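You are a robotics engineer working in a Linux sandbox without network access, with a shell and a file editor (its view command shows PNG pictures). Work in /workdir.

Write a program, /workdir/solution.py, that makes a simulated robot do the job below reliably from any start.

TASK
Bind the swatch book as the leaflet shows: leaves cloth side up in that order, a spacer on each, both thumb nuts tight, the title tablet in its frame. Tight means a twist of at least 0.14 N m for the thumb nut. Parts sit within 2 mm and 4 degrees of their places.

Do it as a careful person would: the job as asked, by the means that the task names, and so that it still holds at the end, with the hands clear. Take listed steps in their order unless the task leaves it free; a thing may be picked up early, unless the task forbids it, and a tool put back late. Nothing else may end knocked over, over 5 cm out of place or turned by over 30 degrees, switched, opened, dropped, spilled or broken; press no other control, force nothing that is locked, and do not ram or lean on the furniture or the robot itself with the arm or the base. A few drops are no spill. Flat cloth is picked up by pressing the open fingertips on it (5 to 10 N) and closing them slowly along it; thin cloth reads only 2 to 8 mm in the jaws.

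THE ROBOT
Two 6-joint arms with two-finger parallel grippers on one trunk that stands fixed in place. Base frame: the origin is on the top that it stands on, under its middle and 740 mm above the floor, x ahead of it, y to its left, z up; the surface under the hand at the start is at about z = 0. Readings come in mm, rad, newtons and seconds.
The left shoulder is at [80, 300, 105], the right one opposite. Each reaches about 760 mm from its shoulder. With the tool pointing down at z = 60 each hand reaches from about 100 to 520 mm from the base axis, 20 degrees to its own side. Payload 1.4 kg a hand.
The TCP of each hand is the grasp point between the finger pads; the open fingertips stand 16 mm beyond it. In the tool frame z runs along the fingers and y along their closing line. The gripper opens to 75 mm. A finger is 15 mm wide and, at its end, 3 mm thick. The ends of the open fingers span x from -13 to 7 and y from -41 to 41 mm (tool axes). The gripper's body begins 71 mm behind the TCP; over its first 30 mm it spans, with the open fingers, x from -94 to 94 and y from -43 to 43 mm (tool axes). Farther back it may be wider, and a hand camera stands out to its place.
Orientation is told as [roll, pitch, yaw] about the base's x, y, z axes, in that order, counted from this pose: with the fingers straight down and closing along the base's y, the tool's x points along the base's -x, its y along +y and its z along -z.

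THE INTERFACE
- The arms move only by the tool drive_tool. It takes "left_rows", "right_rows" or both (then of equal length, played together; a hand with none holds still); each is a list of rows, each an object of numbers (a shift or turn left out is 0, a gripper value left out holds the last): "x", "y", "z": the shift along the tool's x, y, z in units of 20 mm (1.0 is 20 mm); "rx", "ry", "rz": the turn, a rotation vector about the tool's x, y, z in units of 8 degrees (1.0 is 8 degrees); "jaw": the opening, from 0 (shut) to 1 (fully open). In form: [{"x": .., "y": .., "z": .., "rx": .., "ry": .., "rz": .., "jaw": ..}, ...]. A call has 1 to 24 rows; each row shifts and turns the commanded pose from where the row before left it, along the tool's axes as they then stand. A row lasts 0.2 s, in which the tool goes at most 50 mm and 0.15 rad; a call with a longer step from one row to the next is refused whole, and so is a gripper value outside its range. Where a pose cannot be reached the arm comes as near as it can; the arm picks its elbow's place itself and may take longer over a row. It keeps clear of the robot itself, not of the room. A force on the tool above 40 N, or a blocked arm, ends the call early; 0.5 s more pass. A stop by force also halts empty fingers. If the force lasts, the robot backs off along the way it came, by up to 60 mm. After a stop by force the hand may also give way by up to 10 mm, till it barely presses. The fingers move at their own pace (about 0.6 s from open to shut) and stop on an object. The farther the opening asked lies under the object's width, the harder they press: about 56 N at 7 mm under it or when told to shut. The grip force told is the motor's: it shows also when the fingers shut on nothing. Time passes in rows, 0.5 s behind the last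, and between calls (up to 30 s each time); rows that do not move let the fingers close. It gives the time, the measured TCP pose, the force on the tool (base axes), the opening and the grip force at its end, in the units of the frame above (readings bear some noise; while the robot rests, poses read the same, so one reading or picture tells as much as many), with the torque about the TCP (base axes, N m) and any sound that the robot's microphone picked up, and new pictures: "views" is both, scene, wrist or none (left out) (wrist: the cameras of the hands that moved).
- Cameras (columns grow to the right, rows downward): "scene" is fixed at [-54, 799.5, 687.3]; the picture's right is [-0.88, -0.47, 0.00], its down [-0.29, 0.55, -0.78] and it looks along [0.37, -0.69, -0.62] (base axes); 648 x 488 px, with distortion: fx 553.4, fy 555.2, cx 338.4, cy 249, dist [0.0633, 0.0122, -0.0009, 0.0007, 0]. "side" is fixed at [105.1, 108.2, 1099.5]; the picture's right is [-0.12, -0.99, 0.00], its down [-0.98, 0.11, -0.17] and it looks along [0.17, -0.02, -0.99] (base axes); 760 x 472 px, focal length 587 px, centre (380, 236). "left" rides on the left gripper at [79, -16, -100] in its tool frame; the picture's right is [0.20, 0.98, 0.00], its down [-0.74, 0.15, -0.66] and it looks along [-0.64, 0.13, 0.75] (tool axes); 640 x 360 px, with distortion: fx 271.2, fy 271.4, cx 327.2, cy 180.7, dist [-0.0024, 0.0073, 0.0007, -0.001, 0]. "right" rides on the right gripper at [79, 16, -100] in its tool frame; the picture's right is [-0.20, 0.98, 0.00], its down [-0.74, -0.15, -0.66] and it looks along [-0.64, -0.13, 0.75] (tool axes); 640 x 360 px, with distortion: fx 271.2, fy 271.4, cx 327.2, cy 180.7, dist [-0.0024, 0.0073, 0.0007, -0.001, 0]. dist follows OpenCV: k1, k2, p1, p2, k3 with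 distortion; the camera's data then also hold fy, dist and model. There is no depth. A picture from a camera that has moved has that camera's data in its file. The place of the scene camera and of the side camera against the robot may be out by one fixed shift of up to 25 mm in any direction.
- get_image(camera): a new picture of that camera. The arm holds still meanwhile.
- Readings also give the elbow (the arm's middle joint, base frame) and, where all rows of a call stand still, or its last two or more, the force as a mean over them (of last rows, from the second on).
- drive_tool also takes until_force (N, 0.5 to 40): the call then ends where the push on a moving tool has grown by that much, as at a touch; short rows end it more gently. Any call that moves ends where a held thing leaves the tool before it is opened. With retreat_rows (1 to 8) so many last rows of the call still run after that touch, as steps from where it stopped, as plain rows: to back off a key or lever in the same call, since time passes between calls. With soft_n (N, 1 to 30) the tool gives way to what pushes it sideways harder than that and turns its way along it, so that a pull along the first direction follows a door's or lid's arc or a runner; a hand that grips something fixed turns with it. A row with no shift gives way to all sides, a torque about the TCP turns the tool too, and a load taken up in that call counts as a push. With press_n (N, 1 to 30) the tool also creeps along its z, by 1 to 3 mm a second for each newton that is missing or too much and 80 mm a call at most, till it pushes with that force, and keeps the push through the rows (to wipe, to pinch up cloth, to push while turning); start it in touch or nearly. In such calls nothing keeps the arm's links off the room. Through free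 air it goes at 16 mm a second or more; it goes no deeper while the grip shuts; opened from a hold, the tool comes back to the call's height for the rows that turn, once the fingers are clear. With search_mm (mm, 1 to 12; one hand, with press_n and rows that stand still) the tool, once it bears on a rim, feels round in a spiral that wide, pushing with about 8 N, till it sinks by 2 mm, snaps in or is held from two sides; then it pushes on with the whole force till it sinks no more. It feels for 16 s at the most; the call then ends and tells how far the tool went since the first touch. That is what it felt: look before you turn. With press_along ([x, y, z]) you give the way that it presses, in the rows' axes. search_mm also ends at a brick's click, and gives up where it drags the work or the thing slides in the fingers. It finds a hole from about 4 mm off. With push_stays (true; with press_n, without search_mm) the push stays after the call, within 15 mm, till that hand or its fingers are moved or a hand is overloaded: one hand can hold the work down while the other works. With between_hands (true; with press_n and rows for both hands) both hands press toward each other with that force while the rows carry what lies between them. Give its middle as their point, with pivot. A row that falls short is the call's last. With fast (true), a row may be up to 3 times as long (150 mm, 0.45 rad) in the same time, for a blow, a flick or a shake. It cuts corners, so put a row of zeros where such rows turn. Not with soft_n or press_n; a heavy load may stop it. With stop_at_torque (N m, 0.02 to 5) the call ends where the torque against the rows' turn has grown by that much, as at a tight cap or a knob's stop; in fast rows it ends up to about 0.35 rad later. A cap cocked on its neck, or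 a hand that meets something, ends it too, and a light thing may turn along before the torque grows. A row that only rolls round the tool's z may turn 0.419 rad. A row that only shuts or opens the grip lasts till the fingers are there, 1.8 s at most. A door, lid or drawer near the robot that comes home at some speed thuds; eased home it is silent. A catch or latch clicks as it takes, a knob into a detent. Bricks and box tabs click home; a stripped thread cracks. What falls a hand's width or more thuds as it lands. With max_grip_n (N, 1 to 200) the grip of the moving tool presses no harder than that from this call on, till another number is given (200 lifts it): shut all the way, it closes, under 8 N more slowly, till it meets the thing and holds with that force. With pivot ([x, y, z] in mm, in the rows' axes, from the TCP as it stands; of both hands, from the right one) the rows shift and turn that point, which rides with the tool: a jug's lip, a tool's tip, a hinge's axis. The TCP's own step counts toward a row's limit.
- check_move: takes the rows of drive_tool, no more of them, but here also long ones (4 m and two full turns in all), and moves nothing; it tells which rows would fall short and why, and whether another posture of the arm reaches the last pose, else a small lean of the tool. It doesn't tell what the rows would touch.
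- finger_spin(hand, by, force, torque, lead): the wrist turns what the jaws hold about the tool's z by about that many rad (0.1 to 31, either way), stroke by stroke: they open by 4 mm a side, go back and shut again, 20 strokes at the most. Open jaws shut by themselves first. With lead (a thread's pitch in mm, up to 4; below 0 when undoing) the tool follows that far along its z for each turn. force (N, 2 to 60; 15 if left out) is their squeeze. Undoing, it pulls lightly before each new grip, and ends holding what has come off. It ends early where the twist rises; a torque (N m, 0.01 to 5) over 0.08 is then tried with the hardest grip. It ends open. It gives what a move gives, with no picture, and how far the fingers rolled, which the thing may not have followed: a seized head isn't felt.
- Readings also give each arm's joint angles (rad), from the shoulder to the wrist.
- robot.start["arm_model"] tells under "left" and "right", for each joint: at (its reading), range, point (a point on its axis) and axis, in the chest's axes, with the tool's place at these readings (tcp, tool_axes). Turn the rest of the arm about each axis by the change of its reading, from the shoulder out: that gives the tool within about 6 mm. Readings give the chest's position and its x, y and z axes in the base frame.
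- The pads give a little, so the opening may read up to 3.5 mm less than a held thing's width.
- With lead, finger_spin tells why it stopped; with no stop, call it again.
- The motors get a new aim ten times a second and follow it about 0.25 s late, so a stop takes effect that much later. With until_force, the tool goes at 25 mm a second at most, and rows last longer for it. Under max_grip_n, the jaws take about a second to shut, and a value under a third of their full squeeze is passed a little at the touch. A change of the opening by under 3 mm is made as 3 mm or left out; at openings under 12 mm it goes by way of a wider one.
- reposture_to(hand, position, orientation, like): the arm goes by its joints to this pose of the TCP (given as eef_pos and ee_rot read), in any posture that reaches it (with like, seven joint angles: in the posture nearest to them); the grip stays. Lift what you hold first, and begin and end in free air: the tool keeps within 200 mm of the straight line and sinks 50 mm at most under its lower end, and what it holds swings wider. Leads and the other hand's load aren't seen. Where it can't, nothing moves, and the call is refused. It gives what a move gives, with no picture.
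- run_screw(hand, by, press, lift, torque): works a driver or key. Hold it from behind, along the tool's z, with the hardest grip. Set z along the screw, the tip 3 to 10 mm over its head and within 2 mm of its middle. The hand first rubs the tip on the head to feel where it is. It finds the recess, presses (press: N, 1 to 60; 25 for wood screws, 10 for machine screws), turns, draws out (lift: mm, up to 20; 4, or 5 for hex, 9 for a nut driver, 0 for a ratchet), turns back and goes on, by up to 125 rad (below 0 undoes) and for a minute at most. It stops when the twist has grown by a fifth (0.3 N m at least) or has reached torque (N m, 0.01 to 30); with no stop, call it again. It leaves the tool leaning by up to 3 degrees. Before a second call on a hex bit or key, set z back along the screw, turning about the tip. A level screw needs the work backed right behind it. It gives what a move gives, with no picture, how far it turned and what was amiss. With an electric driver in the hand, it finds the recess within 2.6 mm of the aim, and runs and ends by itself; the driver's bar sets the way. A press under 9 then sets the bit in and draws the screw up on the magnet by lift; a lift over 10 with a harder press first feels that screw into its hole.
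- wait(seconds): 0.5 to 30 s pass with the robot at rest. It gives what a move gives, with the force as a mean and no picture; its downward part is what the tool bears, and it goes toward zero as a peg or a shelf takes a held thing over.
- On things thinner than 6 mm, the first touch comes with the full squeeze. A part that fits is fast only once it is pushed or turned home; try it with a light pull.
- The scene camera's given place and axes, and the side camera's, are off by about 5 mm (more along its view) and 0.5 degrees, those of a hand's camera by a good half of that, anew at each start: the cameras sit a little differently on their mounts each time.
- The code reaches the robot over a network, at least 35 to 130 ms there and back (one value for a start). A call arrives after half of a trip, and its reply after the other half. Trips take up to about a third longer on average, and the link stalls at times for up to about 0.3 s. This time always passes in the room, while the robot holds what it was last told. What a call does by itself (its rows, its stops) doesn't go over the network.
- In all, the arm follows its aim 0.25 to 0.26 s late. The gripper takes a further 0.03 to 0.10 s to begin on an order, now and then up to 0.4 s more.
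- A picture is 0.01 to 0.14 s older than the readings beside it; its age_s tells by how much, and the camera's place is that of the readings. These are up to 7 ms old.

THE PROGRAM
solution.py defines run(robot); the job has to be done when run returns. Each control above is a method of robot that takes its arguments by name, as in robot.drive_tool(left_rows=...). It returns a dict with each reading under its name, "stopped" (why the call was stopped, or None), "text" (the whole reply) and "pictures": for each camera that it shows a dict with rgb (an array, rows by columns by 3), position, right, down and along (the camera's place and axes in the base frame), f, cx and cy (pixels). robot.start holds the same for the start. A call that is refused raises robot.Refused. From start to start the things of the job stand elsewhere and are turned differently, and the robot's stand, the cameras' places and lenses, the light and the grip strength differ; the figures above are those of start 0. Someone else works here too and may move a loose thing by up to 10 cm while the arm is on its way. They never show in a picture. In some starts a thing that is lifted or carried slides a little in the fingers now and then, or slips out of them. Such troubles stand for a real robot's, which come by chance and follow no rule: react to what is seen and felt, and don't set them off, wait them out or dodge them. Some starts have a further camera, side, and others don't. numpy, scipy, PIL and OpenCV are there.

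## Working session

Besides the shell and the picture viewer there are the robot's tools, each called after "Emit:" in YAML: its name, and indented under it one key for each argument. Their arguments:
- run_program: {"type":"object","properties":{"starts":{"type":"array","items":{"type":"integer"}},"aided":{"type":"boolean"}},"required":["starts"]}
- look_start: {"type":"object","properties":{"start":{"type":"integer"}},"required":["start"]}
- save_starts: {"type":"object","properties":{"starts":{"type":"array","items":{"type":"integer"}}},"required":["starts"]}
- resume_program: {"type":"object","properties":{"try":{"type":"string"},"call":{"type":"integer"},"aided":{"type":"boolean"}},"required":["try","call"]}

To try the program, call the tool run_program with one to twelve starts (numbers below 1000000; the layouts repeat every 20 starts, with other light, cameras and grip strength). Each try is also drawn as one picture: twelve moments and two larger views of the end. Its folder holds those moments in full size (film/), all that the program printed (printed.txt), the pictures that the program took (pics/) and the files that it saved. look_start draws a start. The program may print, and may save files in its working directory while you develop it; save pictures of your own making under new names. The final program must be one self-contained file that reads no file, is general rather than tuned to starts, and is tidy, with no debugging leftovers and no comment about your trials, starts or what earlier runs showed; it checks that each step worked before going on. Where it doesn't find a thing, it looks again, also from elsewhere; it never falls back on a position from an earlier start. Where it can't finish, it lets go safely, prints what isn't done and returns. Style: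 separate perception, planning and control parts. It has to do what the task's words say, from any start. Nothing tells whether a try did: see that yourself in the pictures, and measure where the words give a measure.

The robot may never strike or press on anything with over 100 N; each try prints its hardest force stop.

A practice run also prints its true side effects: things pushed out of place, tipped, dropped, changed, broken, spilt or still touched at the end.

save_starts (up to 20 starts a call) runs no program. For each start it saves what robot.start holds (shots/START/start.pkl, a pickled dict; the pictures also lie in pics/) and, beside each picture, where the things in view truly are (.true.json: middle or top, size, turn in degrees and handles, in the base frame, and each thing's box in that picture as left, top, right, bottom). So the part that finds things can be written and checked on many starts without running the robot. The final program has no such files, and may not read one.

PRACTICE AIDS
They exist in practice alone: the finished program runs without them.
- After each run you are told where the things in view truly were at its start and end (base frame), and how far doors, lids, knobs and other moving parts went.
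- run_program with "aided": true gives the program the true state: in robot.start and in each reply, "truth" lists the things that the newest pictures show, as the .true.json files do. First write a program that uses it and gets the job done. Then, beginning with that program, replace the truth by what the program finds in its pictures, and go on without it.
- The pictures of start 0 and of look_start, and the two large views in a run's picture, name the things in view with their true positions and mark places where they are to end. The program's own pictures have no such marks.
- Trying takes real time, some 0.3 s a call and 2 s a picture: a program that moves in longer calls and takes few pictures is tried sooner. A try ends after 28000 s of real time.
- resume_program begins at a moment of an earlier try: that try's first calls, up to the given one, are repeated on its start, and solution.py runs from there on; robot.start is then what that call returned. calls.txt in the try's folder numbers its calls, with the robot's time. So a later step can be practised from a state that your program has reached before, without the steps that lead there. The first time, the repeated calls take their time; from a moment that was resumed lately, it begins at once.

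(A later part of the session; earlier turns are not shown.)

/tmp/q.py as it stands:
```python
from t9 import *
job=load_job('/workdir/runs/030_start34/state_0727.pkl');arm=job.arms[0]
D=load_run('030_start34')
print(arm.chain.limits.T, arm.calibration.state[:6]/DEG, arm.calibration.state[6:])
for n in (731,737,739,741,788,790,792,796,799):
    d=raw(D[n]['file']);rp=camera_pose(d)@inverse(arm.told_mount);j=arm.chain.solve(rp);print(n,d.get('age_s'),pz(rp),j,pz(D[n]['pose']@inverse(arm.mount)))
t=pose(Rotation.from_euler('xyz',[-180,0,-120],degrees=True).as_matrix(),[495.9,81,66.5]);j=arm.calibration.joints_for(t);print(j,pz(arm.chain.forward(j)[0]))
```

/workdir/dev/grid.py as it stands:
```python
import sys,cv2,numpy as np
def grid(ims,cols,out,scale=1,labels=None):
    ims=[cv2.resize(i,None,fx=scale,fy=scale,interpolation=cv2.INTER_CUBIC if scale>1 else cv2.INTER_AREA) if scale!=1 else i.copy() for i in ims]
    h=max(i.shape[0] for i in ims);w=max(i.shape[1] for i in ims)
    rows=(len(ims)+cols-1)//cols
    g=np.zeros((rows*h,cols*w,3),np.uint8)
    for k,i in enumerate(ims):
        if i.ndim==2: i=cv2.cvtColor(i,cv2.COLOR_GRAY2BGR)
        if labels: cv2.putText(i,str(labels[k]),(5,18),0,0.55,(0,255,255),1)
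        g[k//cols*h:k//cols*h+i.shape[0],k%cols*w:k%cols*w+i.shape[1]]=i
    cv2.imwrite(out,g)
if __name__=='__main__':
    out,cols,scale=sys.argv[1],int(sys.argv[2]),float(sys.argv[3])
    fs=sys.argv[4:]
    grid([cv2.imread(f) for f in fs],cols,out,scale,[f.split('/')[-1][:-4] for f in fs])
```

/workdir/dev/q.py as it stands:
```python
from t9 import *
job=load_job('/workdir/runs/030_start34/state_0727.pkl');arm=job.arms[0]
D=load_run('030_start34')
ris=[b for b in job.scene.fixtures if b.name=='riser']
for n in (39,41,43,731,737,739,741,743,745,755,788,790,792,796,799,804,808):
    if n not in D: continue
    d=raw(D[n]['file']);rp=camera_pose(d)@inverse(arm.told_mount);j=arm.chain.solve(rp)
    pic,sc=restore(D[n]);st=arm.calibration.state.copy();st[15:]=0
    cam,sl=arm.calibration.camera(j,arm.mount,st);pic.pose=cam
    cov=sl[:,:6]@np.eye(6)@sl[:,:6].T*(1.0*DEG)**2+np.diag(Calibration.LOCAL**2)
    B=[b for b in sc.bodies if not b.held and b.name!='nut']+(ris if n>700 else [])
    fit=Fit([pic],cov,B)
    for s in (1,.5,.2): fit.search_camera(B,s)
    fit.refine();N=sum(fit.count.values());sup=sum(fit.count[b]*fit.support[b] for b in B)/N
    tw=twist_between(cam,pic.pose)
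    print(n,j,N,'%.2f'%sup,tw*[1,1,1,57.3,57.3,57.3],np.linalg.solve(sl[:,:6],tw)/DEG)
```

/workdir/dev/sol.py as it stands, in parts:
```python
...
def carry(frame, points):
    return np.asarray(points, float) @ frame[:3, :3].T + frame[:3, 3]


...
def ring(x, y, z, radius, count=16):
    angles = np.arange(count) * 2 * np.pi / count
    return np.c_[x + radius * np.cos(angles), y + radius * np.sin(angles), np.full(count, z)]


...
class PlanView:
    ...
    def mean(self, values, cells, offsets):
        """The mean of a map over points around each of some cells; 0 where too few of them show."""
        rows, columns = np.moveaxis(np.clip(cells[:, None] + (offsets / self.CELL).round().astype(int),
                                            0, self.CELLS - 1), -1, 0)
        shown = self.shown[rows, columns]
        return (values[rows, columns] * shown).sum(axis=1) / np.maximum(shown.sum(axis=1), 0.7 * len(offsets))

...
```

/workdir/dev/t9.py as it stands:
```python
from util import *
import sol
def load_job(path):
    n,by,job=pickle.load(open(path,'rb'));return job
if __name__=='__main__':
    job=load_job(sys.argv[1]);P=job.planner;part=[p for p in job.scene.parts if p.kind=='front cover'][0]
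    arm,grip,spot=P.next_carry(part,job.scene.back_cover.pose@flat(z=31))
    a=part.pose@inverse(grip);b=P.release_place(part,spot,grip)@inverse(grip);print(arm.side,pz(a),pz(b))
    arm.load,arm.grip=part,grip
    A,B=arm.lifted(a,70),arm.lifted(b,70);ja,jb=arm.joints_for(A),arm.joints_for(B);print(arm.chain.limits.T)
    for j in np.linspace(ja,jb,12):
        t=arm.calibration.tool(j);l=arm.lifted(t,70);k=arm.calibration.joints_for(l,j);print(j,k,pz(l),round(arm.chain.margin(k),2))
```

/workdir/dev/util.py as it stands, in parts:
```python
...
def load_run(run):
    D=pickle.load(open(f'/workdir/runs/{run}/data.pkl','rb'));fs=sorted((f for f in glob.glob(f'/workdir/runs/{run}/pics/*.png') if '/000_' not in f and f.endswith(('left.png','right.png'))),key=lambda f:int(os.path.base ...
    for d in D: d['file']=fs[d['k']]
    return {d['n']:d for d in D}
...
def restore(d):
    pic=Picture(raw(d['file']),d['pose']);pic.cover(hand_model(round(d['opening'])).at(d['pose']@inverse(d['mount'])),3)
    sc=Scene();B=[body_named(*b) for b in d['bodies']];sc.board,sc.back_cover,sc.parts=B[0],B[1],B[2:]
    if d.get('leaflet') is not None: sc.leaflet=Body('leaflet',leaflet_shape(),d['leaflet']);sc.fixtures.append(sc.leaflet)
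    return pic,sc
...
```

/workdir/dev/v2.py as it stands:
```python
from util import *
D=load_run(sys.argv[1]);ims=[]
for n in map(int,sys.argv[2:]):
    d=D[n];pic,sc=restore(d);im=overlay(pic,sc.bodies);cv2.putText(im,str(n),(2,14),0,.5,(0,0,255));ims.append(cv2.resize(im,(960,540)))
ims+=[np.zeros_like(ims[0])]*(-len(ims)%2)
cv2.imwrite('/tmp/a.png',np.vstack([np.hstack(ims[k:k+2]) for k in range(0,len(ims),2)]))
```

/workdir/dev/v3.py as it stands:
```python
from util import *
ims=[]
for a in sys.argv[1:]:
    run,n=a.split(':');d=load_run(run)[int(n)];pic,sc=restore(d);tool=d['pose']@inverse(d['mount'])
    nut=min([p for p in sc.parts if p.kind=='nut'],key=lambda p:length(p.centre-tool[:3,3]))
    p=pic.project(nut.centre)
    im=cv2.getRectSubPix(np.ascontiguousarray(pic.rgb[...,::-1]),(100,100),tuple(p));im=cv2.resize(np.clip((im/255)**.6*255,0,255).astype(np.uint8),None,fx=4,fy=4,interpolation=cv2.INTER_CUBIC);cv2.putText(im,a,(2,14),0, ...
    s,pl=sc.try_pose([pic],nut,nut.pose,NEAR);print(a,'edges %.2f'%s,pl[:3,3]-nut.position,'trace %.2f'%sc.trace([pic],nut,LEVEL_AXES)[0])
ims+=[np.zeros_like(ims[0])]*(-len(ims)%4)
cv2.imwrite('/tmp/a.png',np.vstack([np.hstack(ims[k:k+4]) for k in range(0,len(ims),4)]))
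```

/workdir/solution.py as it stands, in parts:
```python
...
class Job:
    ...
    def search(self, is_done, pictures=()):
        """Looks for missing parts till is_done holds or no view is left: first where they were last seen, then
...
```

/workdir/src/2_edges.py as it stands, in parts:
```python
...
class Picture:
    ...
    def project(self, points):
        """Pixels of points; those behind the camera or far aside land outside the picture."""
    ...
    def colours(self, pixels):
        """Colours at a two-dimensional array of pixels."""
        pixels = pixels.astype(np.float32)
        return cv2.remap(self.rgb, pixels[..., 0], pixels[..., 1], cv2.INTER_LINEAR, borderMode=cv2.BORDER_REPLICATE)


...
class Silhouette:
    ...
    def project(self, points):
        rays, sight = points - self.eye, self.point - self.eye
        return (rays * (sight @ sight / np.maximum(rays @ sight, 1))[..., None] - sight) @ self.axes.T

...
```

View /workdir/runs/030_start34/film.png

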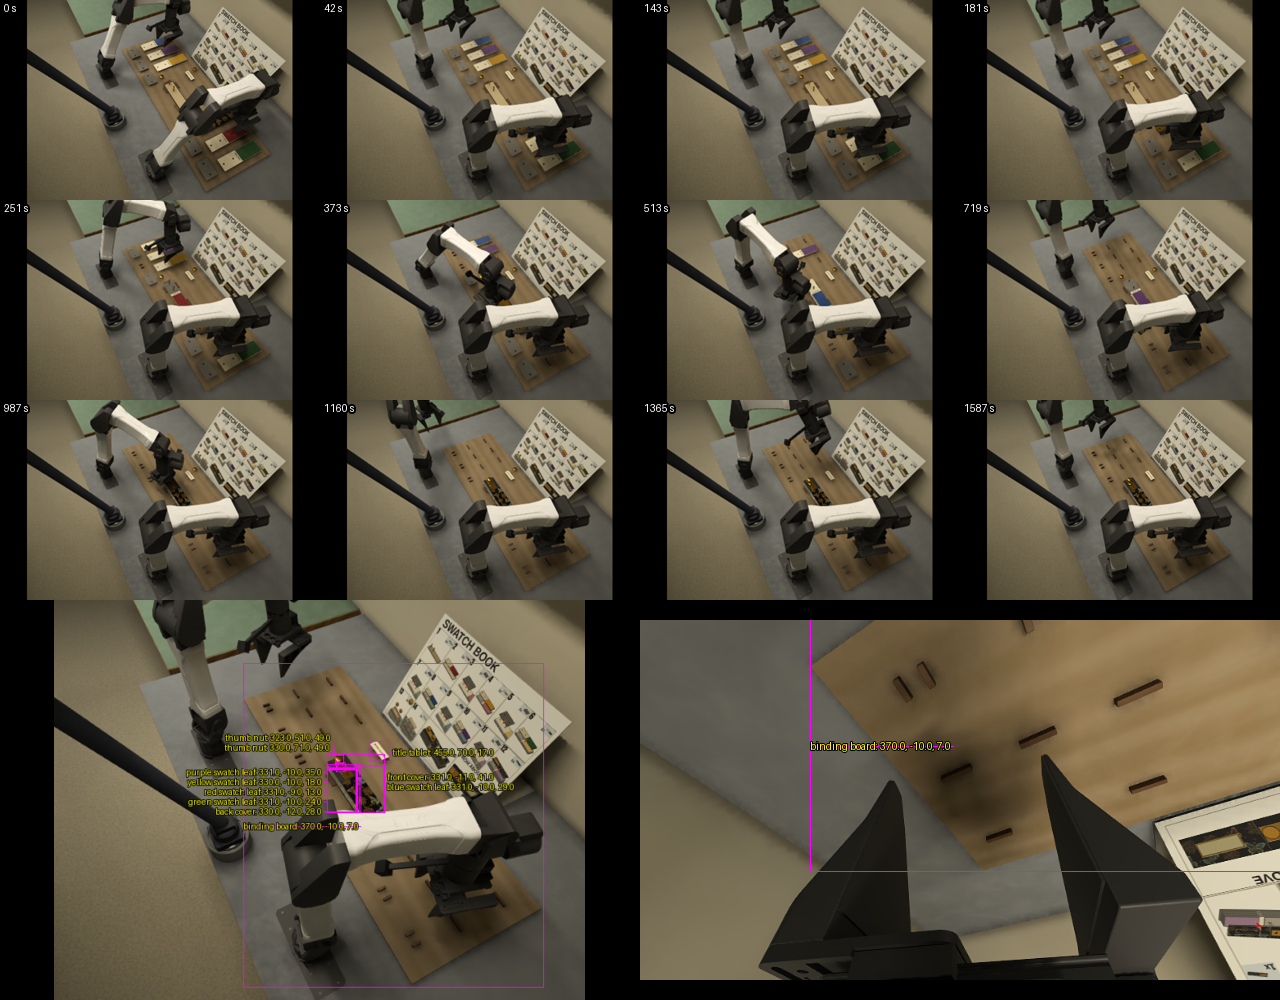

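```bash
cd /workdir/dev; python v3.py 030_start34:{808,811,817,824,620,623,629,636} 030_start38:{596,603,610,771} 2>&1 | tail -3; cp /tmp/a.png /tmp/b.png; python v2.py 030_start34 836 838 841 843
```

```text
030_start38:603 edges 1.00 [0.51 0.77 0.  ] trace 0.24
030_start38:610 edges 0.86 [-0.78  1.13  0.  ] trace 0.05
030_start38:771 edges 0.80 [ 0.42 -0.14 -0.  ] trace 0.13
```

View /tmp/b.png

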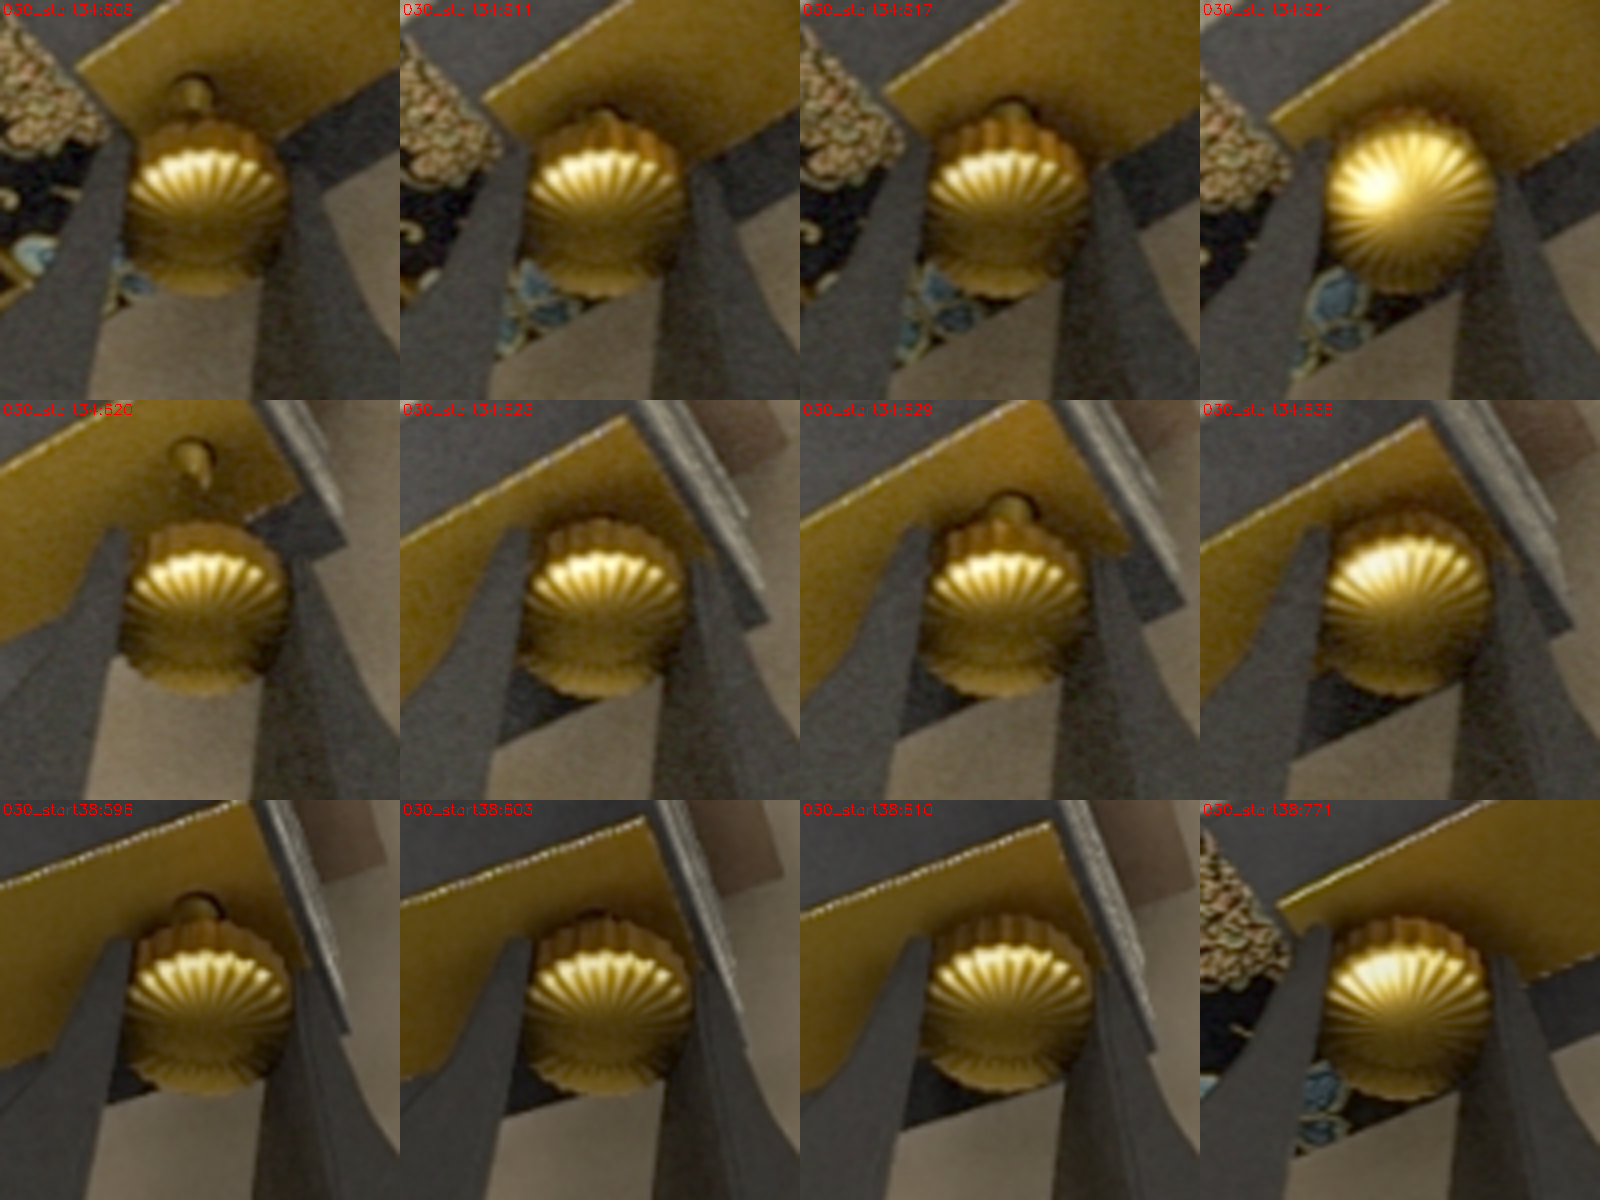

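View /tmp/a.png

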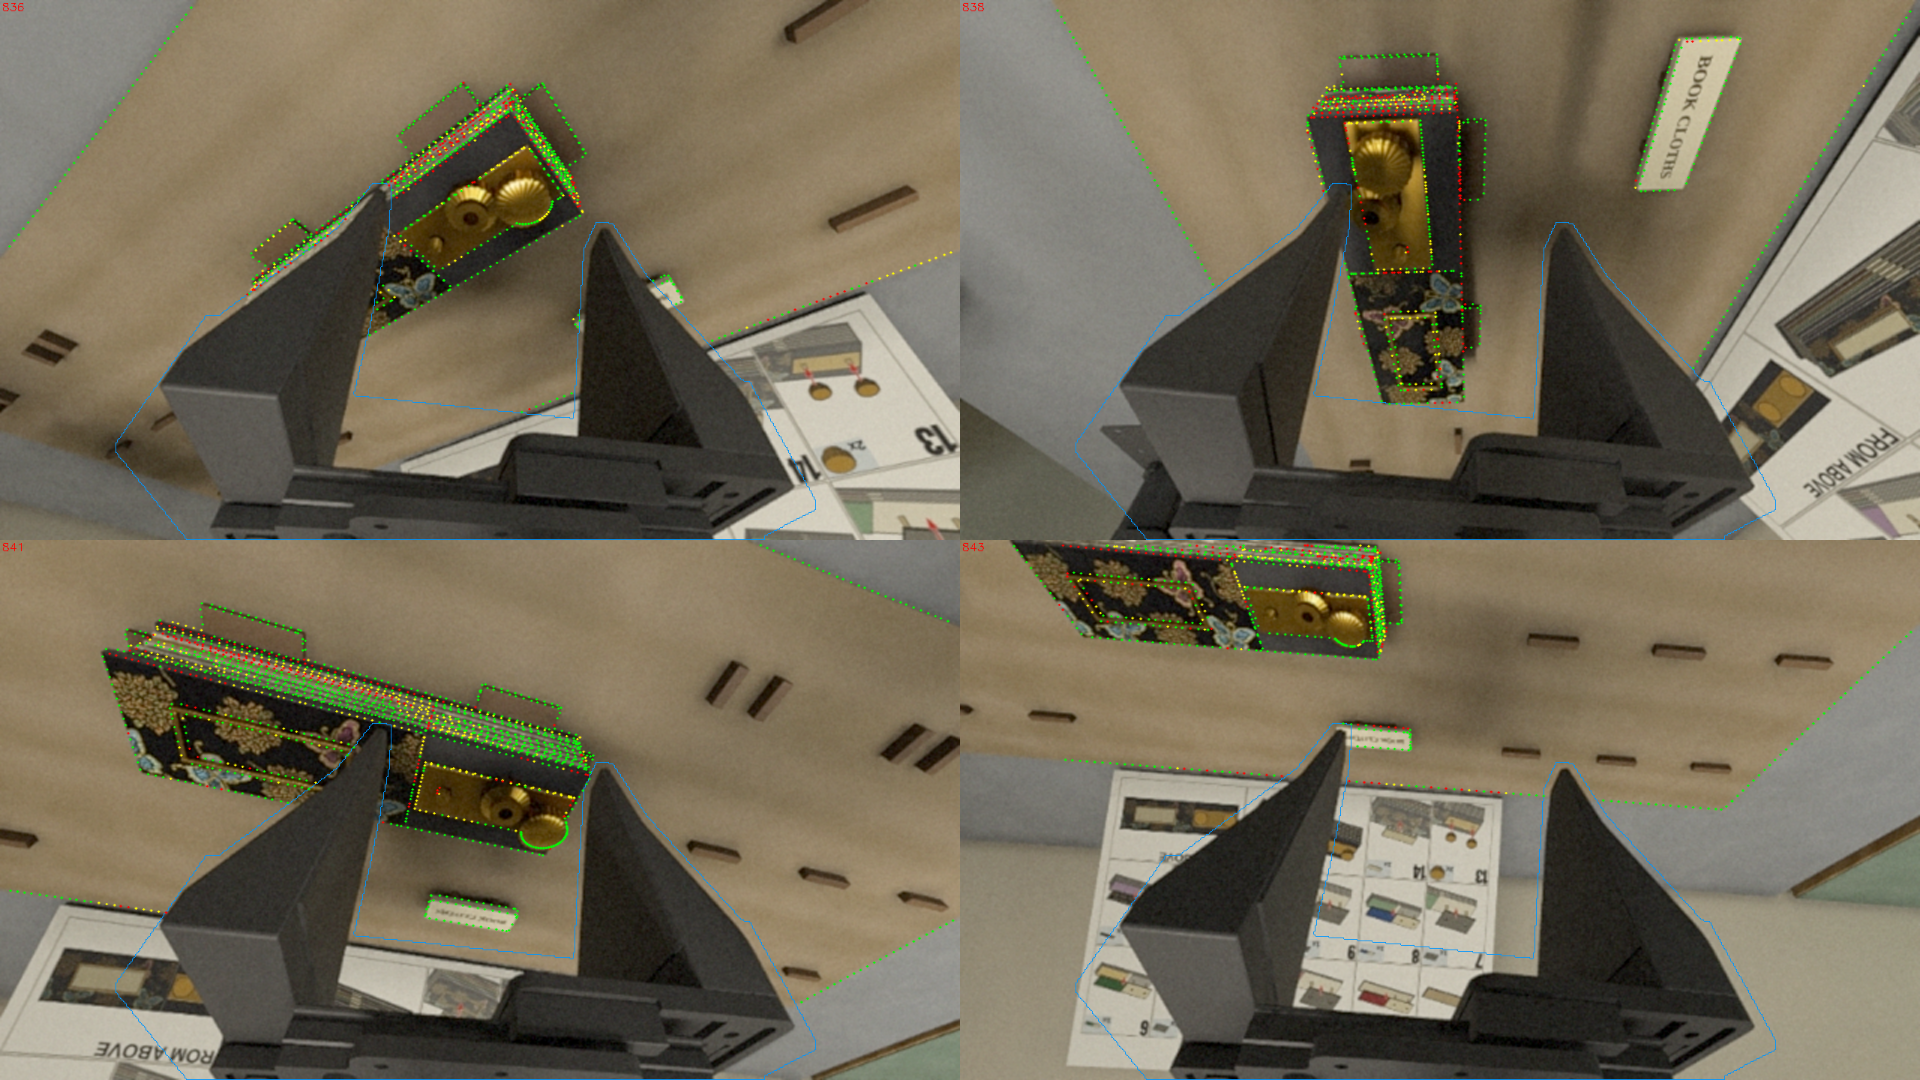

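```bash
cd /workdir; cat > dev/x6.py <<'EOF'
import re,glob,sys,numpy as np
num=lambda s:np.array([float(x) for x in re.findall(r'-?\d+\.?\d*',s)])
for f in sorted(sum([glob.glob(f'/workdir/runs/{a}_*/log.txt') for a in sys.argv[1:]],[])):
    for l in open(f):
        if '== screw' in l: print('\n'+f[14:-8],end=' ')
        m=re.search(r'load .*ERR (\[.*?\]).*tilt \S+/(\d+)',l)
        if m: e,t=num(m[1]),m[2]
        m=re.search(r'home_in.*(\[.*?\])',l)
        if m: h=num(m[1])[2]
        m=re.search(r'PRESS (\d+) nut (\(.*?\)) (\[.*?\]) tool xy (\[.*?\]) (.*)',l)
        if m: print('|',m[1],'h%.1f'%h,'z%.1f'%num(m[3])[2],'xy%.1f,%.1f'%tuple(num(m[4])),'Z%d'%(num(m[5])[2] if len(m[5])>3 else 0),'T'+t,end=' ')
EOF
python dev/x6.py 028 030 | cut -c1-230; echo; diff src_ctx8/7_handling.py src/7_handling.py | head -5; grep -n -A32 "def press" runs/028_start20/solution.py | head -75
```

```text
028_start20 | 553 h-0.1 z-0.4 xy-1.5,4.6 Z57 T0 | 560 h0.3 z-2.1 xy-0.6,-0.7 Z55 T0 
028_start20 | 715 h-1.3 z-1.5 xy0.4,4.8 Z57 T0 | 722 h-0.9 z-2.0 xy-0.2,-0.1 Z55 T0 
028_start21 | 572 h-0.6 z-0.1 xy-0.8,3.6 Z57 T1 | 579 h-0.1 z-2.2 xy-0.7,-0.6 Z55 T0 
028_start21 | 699 h0.1 z-3.2 xy-0.4,5.1 Z57 T1 | 706 h-0.5 z-0.7 xy-0.1,0.8 Z57 T1 | 713 h-0.7 z-0.7 xy0.9,0.7 Z57 T1 | 720 h1.0 z-2.0 xy-1.4,-0.7 Z56 T1 
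028_start22 | 556 h-0.6 z-1.0 xy0.1,5.0 Z57 T0 | 563 h-0.9 z-2.0 xy-0.2,-0.6 Z55 T0 
028_start22 | 709 h-0.8 z-0.2 xy0.3,4.4 Z57 T4 | 716 h0.6 z-0.8 xy0.4,0.6 Z57 T4 | 723 h-0.5 z-1.5 xy-0.5,-1.4 Z55 T0 
028_start23 | 582 h-0.6 z0.1 xy-0.2,4.0 Z57 T1 | 589 h0.2 z-2.2 xy0.3,-1.0 Z55 T0 
028_start23 | 826 h-1.2 z-1.4 xy-0.0,4.4 Z57 T0 | 833 h-0.2 z-1.8 xy-0.0,-1.2 Z56 T0 
028_start25 | 572 h-0.2 z-1.6 xy0.2,3.6 Z57 T1 | 579 h0.2 z-0.7 xy-1.7,0.5 Z57 T0 | 586 h1.0 z-1.9 xy-0.9,-0.2 Z56 T1 
028_start25 | 717 h-1.5 z-0.8 xy-1.1,4.4 Z57 T0 | 724 h0.6 z-1.9 xy-0.5,-0.4 Z55 T0 
028_start27 | 579 h-0.8 z-0.8 xy0.3,5.0 Z57 T0 | 586 h1.6 z-2.0 xy-0.4,-0.4 Z55 T1 
028_start27 | 747 h-0.9 z-1.7 xy-0.2,4.9 Z57 T1 | 754 h-1.0 z-1.8 xy-0.5,-0.5 Z56 T1 
028_start29 | 521 h-0.3 z-1.6 xy-1.6,3.6 Z57 T0 | 528 h0.5 z-2.3 xy-0.1,-0.8 Z55 T0 
028_start29 | 669 h-0.3 z-2.0 xy-1.1,4.8 Z57 T0 | 676 h-1.0 z-1.9 xy-0.1,-1.1 Z55 T0 
028_start30 | 515 h-0.4 z-1.3 xy-0.9,3.8 Z57 T0 | 522 h1.2 z-2.0 xy-0.7,-0.6 Z55 T0 
028_start30 | 663 h-1.4 z-0.4 xy-1.0,4.5 Z57 T1 | 670 h0.6 z-2.0 xy-0.7,-0.8 Z55 T0 
028_start34 | 573 h-1.2 z-0.6 xy0.7,2.6 Z57 T0 | 580 h-1.1 z-0.9 xy-0.1,0.8 Z57 T1 | 587 h1.5 z-2.6 xy-2.0,-1.1 Z55 T0 
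028_start34 | 701 h-0.8 z-0.9 xy-0.3,3.1 Z53 T1 | 708 h1.1 z-0.9 xy-0.7,0.6 Z53 T1 | 715 h0.2 z-1.8 xy-0.3,-0.5 Z53 T1 
028_start38 | 597 h-1.0 z-1.3 xy-1.7,4.0 Z57 T0 | 604 h-1.2 z-0.9 xy-0.7,-0.4 Z56 T2 | 611 h0.1 z-1.1 xy0.0,-1.5 Z55 T0 | 618 h-0.1 z-1.0 xy-0.5,-0.1 Z55 T0 | 625 h0.4 z-0.5 xy-0.1,0.4 Z56 T0 | 632 h1.4 z-1.0 xy0.0,-0.4 Z55 T0 | 6
028_start38 | 690 h0.4 z0.0 xy-1.4,3.6 Z57 T3 | 697 h-0.4 z-2.0 xy0.1,-0.1 Z55 T0 
028_start38 | 856 h-1.9 z-2.3 xy-0.5,4.0 Z57 T2 | 863 h0.3 z-0.7 xy0.1,0.9 Z57 T2 | 870 h0.2 z-1.6 xy0.3,-1.0 Z56 T1 
028_start43 | 571 h-1.7 z0.0 xy0.1,3.7 Z57 T0 | 578 h1.6 z-2.1 xy0.5,-1.4 Z55 T0 
028_start43 | 748 h-0.1 z-1.4 xy-0.0,3.9 Z57 T0 | 755 h0.2 z-1.4 xy-0.4,-1.8 Z56 T1 | 762 h0.8 z-0.5 xy1.6,0.1 Z57 T2 | 769 h-0.1 z-1.8 xy-1.0,-0.9 Z55 T0 
028_start57 | 544 h-2.3 z-0.5 xy-0.4,4.7 Z57 T0 | 551 h0.8 z-2.4 xy-1.1,-0.1 Z55 T0 
028_start57 | 677 h1.4 z-2.9 xy-1.8,4.5 Z57 T1 | 684 h0.0 z-1.9 xy-0.7,-0.3 Z55 T0 
030_start34 | 629 h-0.0 z-0.7 xy-5.4,-0.4 Z57 T1 | 636 h-2.0 z-0.7 xy-0.7,-0.6 Z56 T7 
030_start34 | 817 h-0.1 z-1.8 xy-5.3,-0.3 Z57 T1 | 824 h-1.3 z-0.9 xy-0.3,-0.2 Z56 T18 
030_start38 | 596 h-0.4 z-1.8 xy-5.0,0.7 Z57 T0 | 603 h0.2 z0.1 xy-0.7,0.5 Z57 T0 | 610 h-0.2 z-1.0 xy-0.6,-0.5 Z55 T0 
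030_start38 | 764 h-0.9 z-1.6 xy-5.0,0.6 Z57 T1 | 771 h-0.2 z-0.7 xy-0.6,-1.3 Z56 T7 

9a10
> PUSH = 7.0  # the soft arm aims this far below the posts' top, which takes a few newtons
45c46,47
<         goal = arm.raised(arm.joints_for(arm.lifted(target, TRAVEL_HEIGHT)), TRAVEL_HEIGHT)
---
1733:    def press(self, arm, top, aside, depth):
1734-        """Aims the load from just over the posts' top and pushes it lightly to a depth below; gives the pose that it
1735-        gets to, counted from the top."""
1736-        arm.home_in(arm.holding(top, 2.5) @ flat(*aside))
1737-        arm.shift(-UP * (arm.load.position[2] - top[2, 3] + depth), 2.5)
1738-        self.check_load(arm)
1739-        return inverse(top) @ arm.load.pose
1740-
1741-    def insert(self, arm, top, depth, is_on):
1742-        """Presses the load over the posts, and tries again a little aside till is_on holds for its pose."""
1743-        for aside in AIMS:
1744-            if is_on(self.press(arm, top, aside, depth)):
1745-                return
1746-            arm.shift(UP * (depth + 3.5), 5)
1747-        raise Trouble(f"the {arm.load.name} did not go on")
1748-
1749-    def thread(self, arm, goal):
1750-        """Slips the held part over the posts, down to its goal."""
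1751-        part, base, top = arm.load, self.scene.back_cover, self.posts_top(goal)
1752-        self.approach(arm, top)
1753-        self.insert(arm, top, 7, lambda place: carry(place, [(x, 0, 0) for x in POSTS])[:, 2].max() < -3)
1754-        arm.move(arm.holding(self.planner.release_place(part, goal, arm.grip), 0.5), 8)
1755-        self.let_go(arm, goal)
1756-        picture = self.confirm(arm, part, ON_POSTS)
1757-        if part.position[2] - goal[2, 3] > 1.8:
1758-            raise Trouble(f"the {part.name} hangs on the posts")
1759-        part.pose = flat(*part.position[:2], goal[2, 3], heading(part.pose))
1760-        self.scene.measure([picture], base, base.slack)
1761-
1762-    def gauge(self, arm, top):
1763-        """Feels how far the held nut is from the camera, by setting its rim on the post's top."""
1764-        excess = self.press(arm, top, (0, 4), 5)[2, 3] + GIVE
1765-        sight = carry(arm.grip, arm.load.middle) - arm.mount[:3, 3]
```

```bash
cd /workdir; grep -B3 -h "slipped out\|has slid" runs/02[4-8]_*/log.txt | grep -E "==|Trying|jaws|look" | cut -c1-70 | awk '{printf "%s | ", $0} /Trying/{print ""}' | tr -s ' ' | cut -c1-200; cd dev; cat > x7.py <<'EOF'
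from util import *
import re
for f in sorted(sum([glob.glob(f'/workdir/runs/{a}_*/log.txt') for a in sys.argv[1:]],[])):
    run=f[14:-8];D=load_run(run);on=False;seq=[]
    for l in open(f):
        if '==' in l: on='== screw' in l; seq+=[[]]*on and [[]]
        m=re.search(r'look (\d+)',l)
        if m: n=int(m[1])
        m=re.search(r'load .*tilt \S+/(\d+)',l)
        if m and on: seq[-1].append((n,m[1]))
    for s in seq:
        if len(s)<3: continue
        pic,sc=restore(D[s[1][0]]);nut=[p for p in sc.parts if p.held][0]
        pts=np.stack([ring(0,0,12,r,40) for r in np.arange(1,10,1.0)]);px=pic.project(carry(nut.pose,pts));ref=pic.colours(px).sum(-1).ravel();out=[]
        for n,t in s[:1]+s[2:]:
            p=restore(D[n])[0];out.append('%.2f/%s'%(np.corrcoef(ref,p.colours(px).sum(-1).ravel())[0,1],t))
        print(run,'%.0f %.0f'%(ref.mean(),ref.std()),' '.join(out))
EOF
python x7.py 027 028 030
```

```text
153 == thread left yellow leaf t 282.8 [331.6 146.2 15.7 0. -0. | Trying again: the yellow leaf slipped out of the fingers. | 
418 == thread left purple leaf t 677.1 [331.5 145.9 31.9 0. -0. | Trying again: the purple leaf slipped out of the fingers. | 
 jaws 622 21.1 31.6 | look 624 r [491. -76. 47.] innov [-0.2 0.2 -0. -0.1 0.1 0. ] n6 | Trying again: the nut has slid in the fingers. | 
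869 == screw left nut t 1283.4 [337.8 129.2 42.3 0. 0. -31.2] | Trying again: the nut slipped out of the fingers. | 
218 == put_down right green leaf t 370.4 [238.1 -40.1 6. 0. 0. | Trying again: the green leaf slipped out of the fingers. | 
383 == thread left purple leaf t 587.5 [331.2 145.5 31.9 0. -0. | Trying again: the purple leaf slipped out of the fingers. | 
489 == thread left front cover t 747.7 [331.8 145.9 37.3 -0. -0. | Trying again: the front cover slipped out of the fingers. | 
725 == put_down left nut t 1142.2 [251.3 7.1 7.6 -0. 14. 30.8 | Trying again: the nut slipped out of the fingers. | 
 jaws 745 20.6 33.4 | Trying again: the nut slipped out of the fingers. | 
027_start13 149 124 1.00/1 0.98/0 0.85/1
027_start13 136 123 1.00/1 0.98/0 0.84/0
027_start15 111 79 1.00/0 0.91/0 0.80/0
027_start15 124 104 1.00/0 0.94/0 0.83/0
027_start16 118 111 1.00/1 0.98/0 0.83/0
027_start16 104 106 1.00/1 0.99/1 0.76/0
027_start19 114 110 1.00/1 0.97/0 0.85/0
027_start19 116 112 1.00/1 0.88/0 0.83/0
027_start21 111 113 1.00/1 0.94/1 0.80/0
027_start21 114 118 1.00/1 1.00/1 0.83/1
027_start21 131 139 0.92/1 1.00/8 0.89/3 0.91/3 0.91/3 0.94/9 0.94/9 0.93/2
027_start21 108 112 1.00/1 0.98/2 0.82/4
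027_start23 150 125 1.00/1 1.00/0 0.99/2 0.99/2 0.95/0 0.94/1 0.94/1 0.95/0
027_start23 147 121 1.00/0 1.00/1 1.00/1 1.00/1 1.00/1 1.00/1 1.00/1 1.00/1
027_start23 140 116 1.00/0 1.00/1 1.00/0 0.99/2 0.99/2 0.99/2 0.99/2 0.99/2
027_start31 134 120 1.00/0 1.00/0 0.83/0
027_start31 135 127 1.00/1 1.00/0 0.83/0
027_start32 105 103 1.00/0 1.00/0 0.75/0
027_start32 114 108 1.00/0 0.93/0 0.72/0
027_start4 104 100 1.00/1 1.00/0 0.83/0
027_start4 92 93 1.00/0 1.00/1 0.79/0
027_start46 119 111 1.00/0 0.96/0 0.78/0
027_start46 131 125 1.00/1 0.99/0 0.81/0
027_start8 94 92 1.00/1 1.00/0 0.78/0
027_start8 100 94 1.00/0 0.93/0 0.83/0
028_start20 115 103 1.00/0 1.00/0 1.00/0
028_start20 109 101 1.00/0 1.00/0 0.95/0
028_start21 113 115 1.00/1 1.00/1 0.98/0
028_start21 118 119 1.00/1 1.00/1 1.00/1 1.00/1 1.00/1
028_start22 108 95 1.00/1 1.00/0 1.00/0
028_start22 122 113 1.00/4 1.00/4 1.00/4 0.86/0
028_start23 137 116 1.00/1 1.00/1 0.99/0
028_start23 131 118 1.00/0 1.00/0 1.00/0
028_start25 103 94 1.00/0 1.00/1 1.00/0 0.94/1
028_start25 88 91 1.00/0 1.00/0 1.00/0
028_start27 107 98 1.00/1 1.00/0 0.99/1
028_start27 106 108 1.00/0 1.00/1 1.00/1
028_start29 91 91 1.00/0 1.00/0 1.00/0
028_start29 103 105 1.00/1 1.00/0 1.00/0
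028_start30 137 113 1.00/0 1.00/0 1.00/0
028_start30 141 115 1.00/1 1.00/1 0.97/0
028_start34 116 115 1.00/1 1.00/0 1.00/1 0.93/0
028_start34 106 105 1.00/1 1.00/1 1.00/1 0.90/1
028_start38 97 96 1.00/1 1.00/0 0.99/2 0.89/0 0.90/0 0.90/0 0.89/0 0.90/1 0.90/1
028_start38 96 99 1.00/3 1.00/3 0.98/0
028_start38 89 93 1.00/1 1.00/2 1.00/2 0.96/1
028_start43 130 116 1.00/1 1.00/0 0.94/0
028_start43 128 116 1.00/1 1.00/0 0.99/1 0.99/2 0.98/0
028_start57 143 120 1.00/1 1.00/0 0.96/0
028_start57 116 104 1.00/1 1.00/1 0.99/0
030_start34 122 118 1.00/1 1.00/1 0.94/7
030_start34 113 114 1.00/1 1.00/1 0.75/18
030_start38 86 85 1.00/1 1.00/0 1.00/0 0.95/0
030_start38 91 95 1.00/1 1.00/1 0.90/7
```

```bash
cd /workdir/dev; sed -e 's/ref=pic.colours/pic.rgb=cv2.GaussianBlur(pic.rgb,(0,0),2.5);ref=pic.colours/; s/p=restore(D\[n\])\[0\];/p=restore(D[n])[0];p.rgb=cv2.GaussianBlur(p.rgb,(0,0),2.5);/' x7.py > q.py; python q.py 027 028 030 | awk '{for(i=4;i<=NF;i++) print $i}' | sort | uniq -c | awk '{printf "%s:%s ", $2,$1}'
```

```text
0.84/0:1 0.84/18:1 0.85/0:2 0.86/0:4 0.87/0:2 0.87/1:2 0.88/0:4 0.89/0:3 0.90/0:1 0.90/4:1 0.92/0:1 0.94/3:1 0.95/2:1 0.95/3:2 0.96/0:1 0.96/9:2 0.97/0:1 0.97/1:3 0.97/7:1 0.98/0:2 0.98/7:1 0.99/0:12 0.99/1:3 0.99/2:7 1.00/0:62 1.00/1:66 1.00/2:5 1.00/3:2 1.00/4:3 1.00/8:1 
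```

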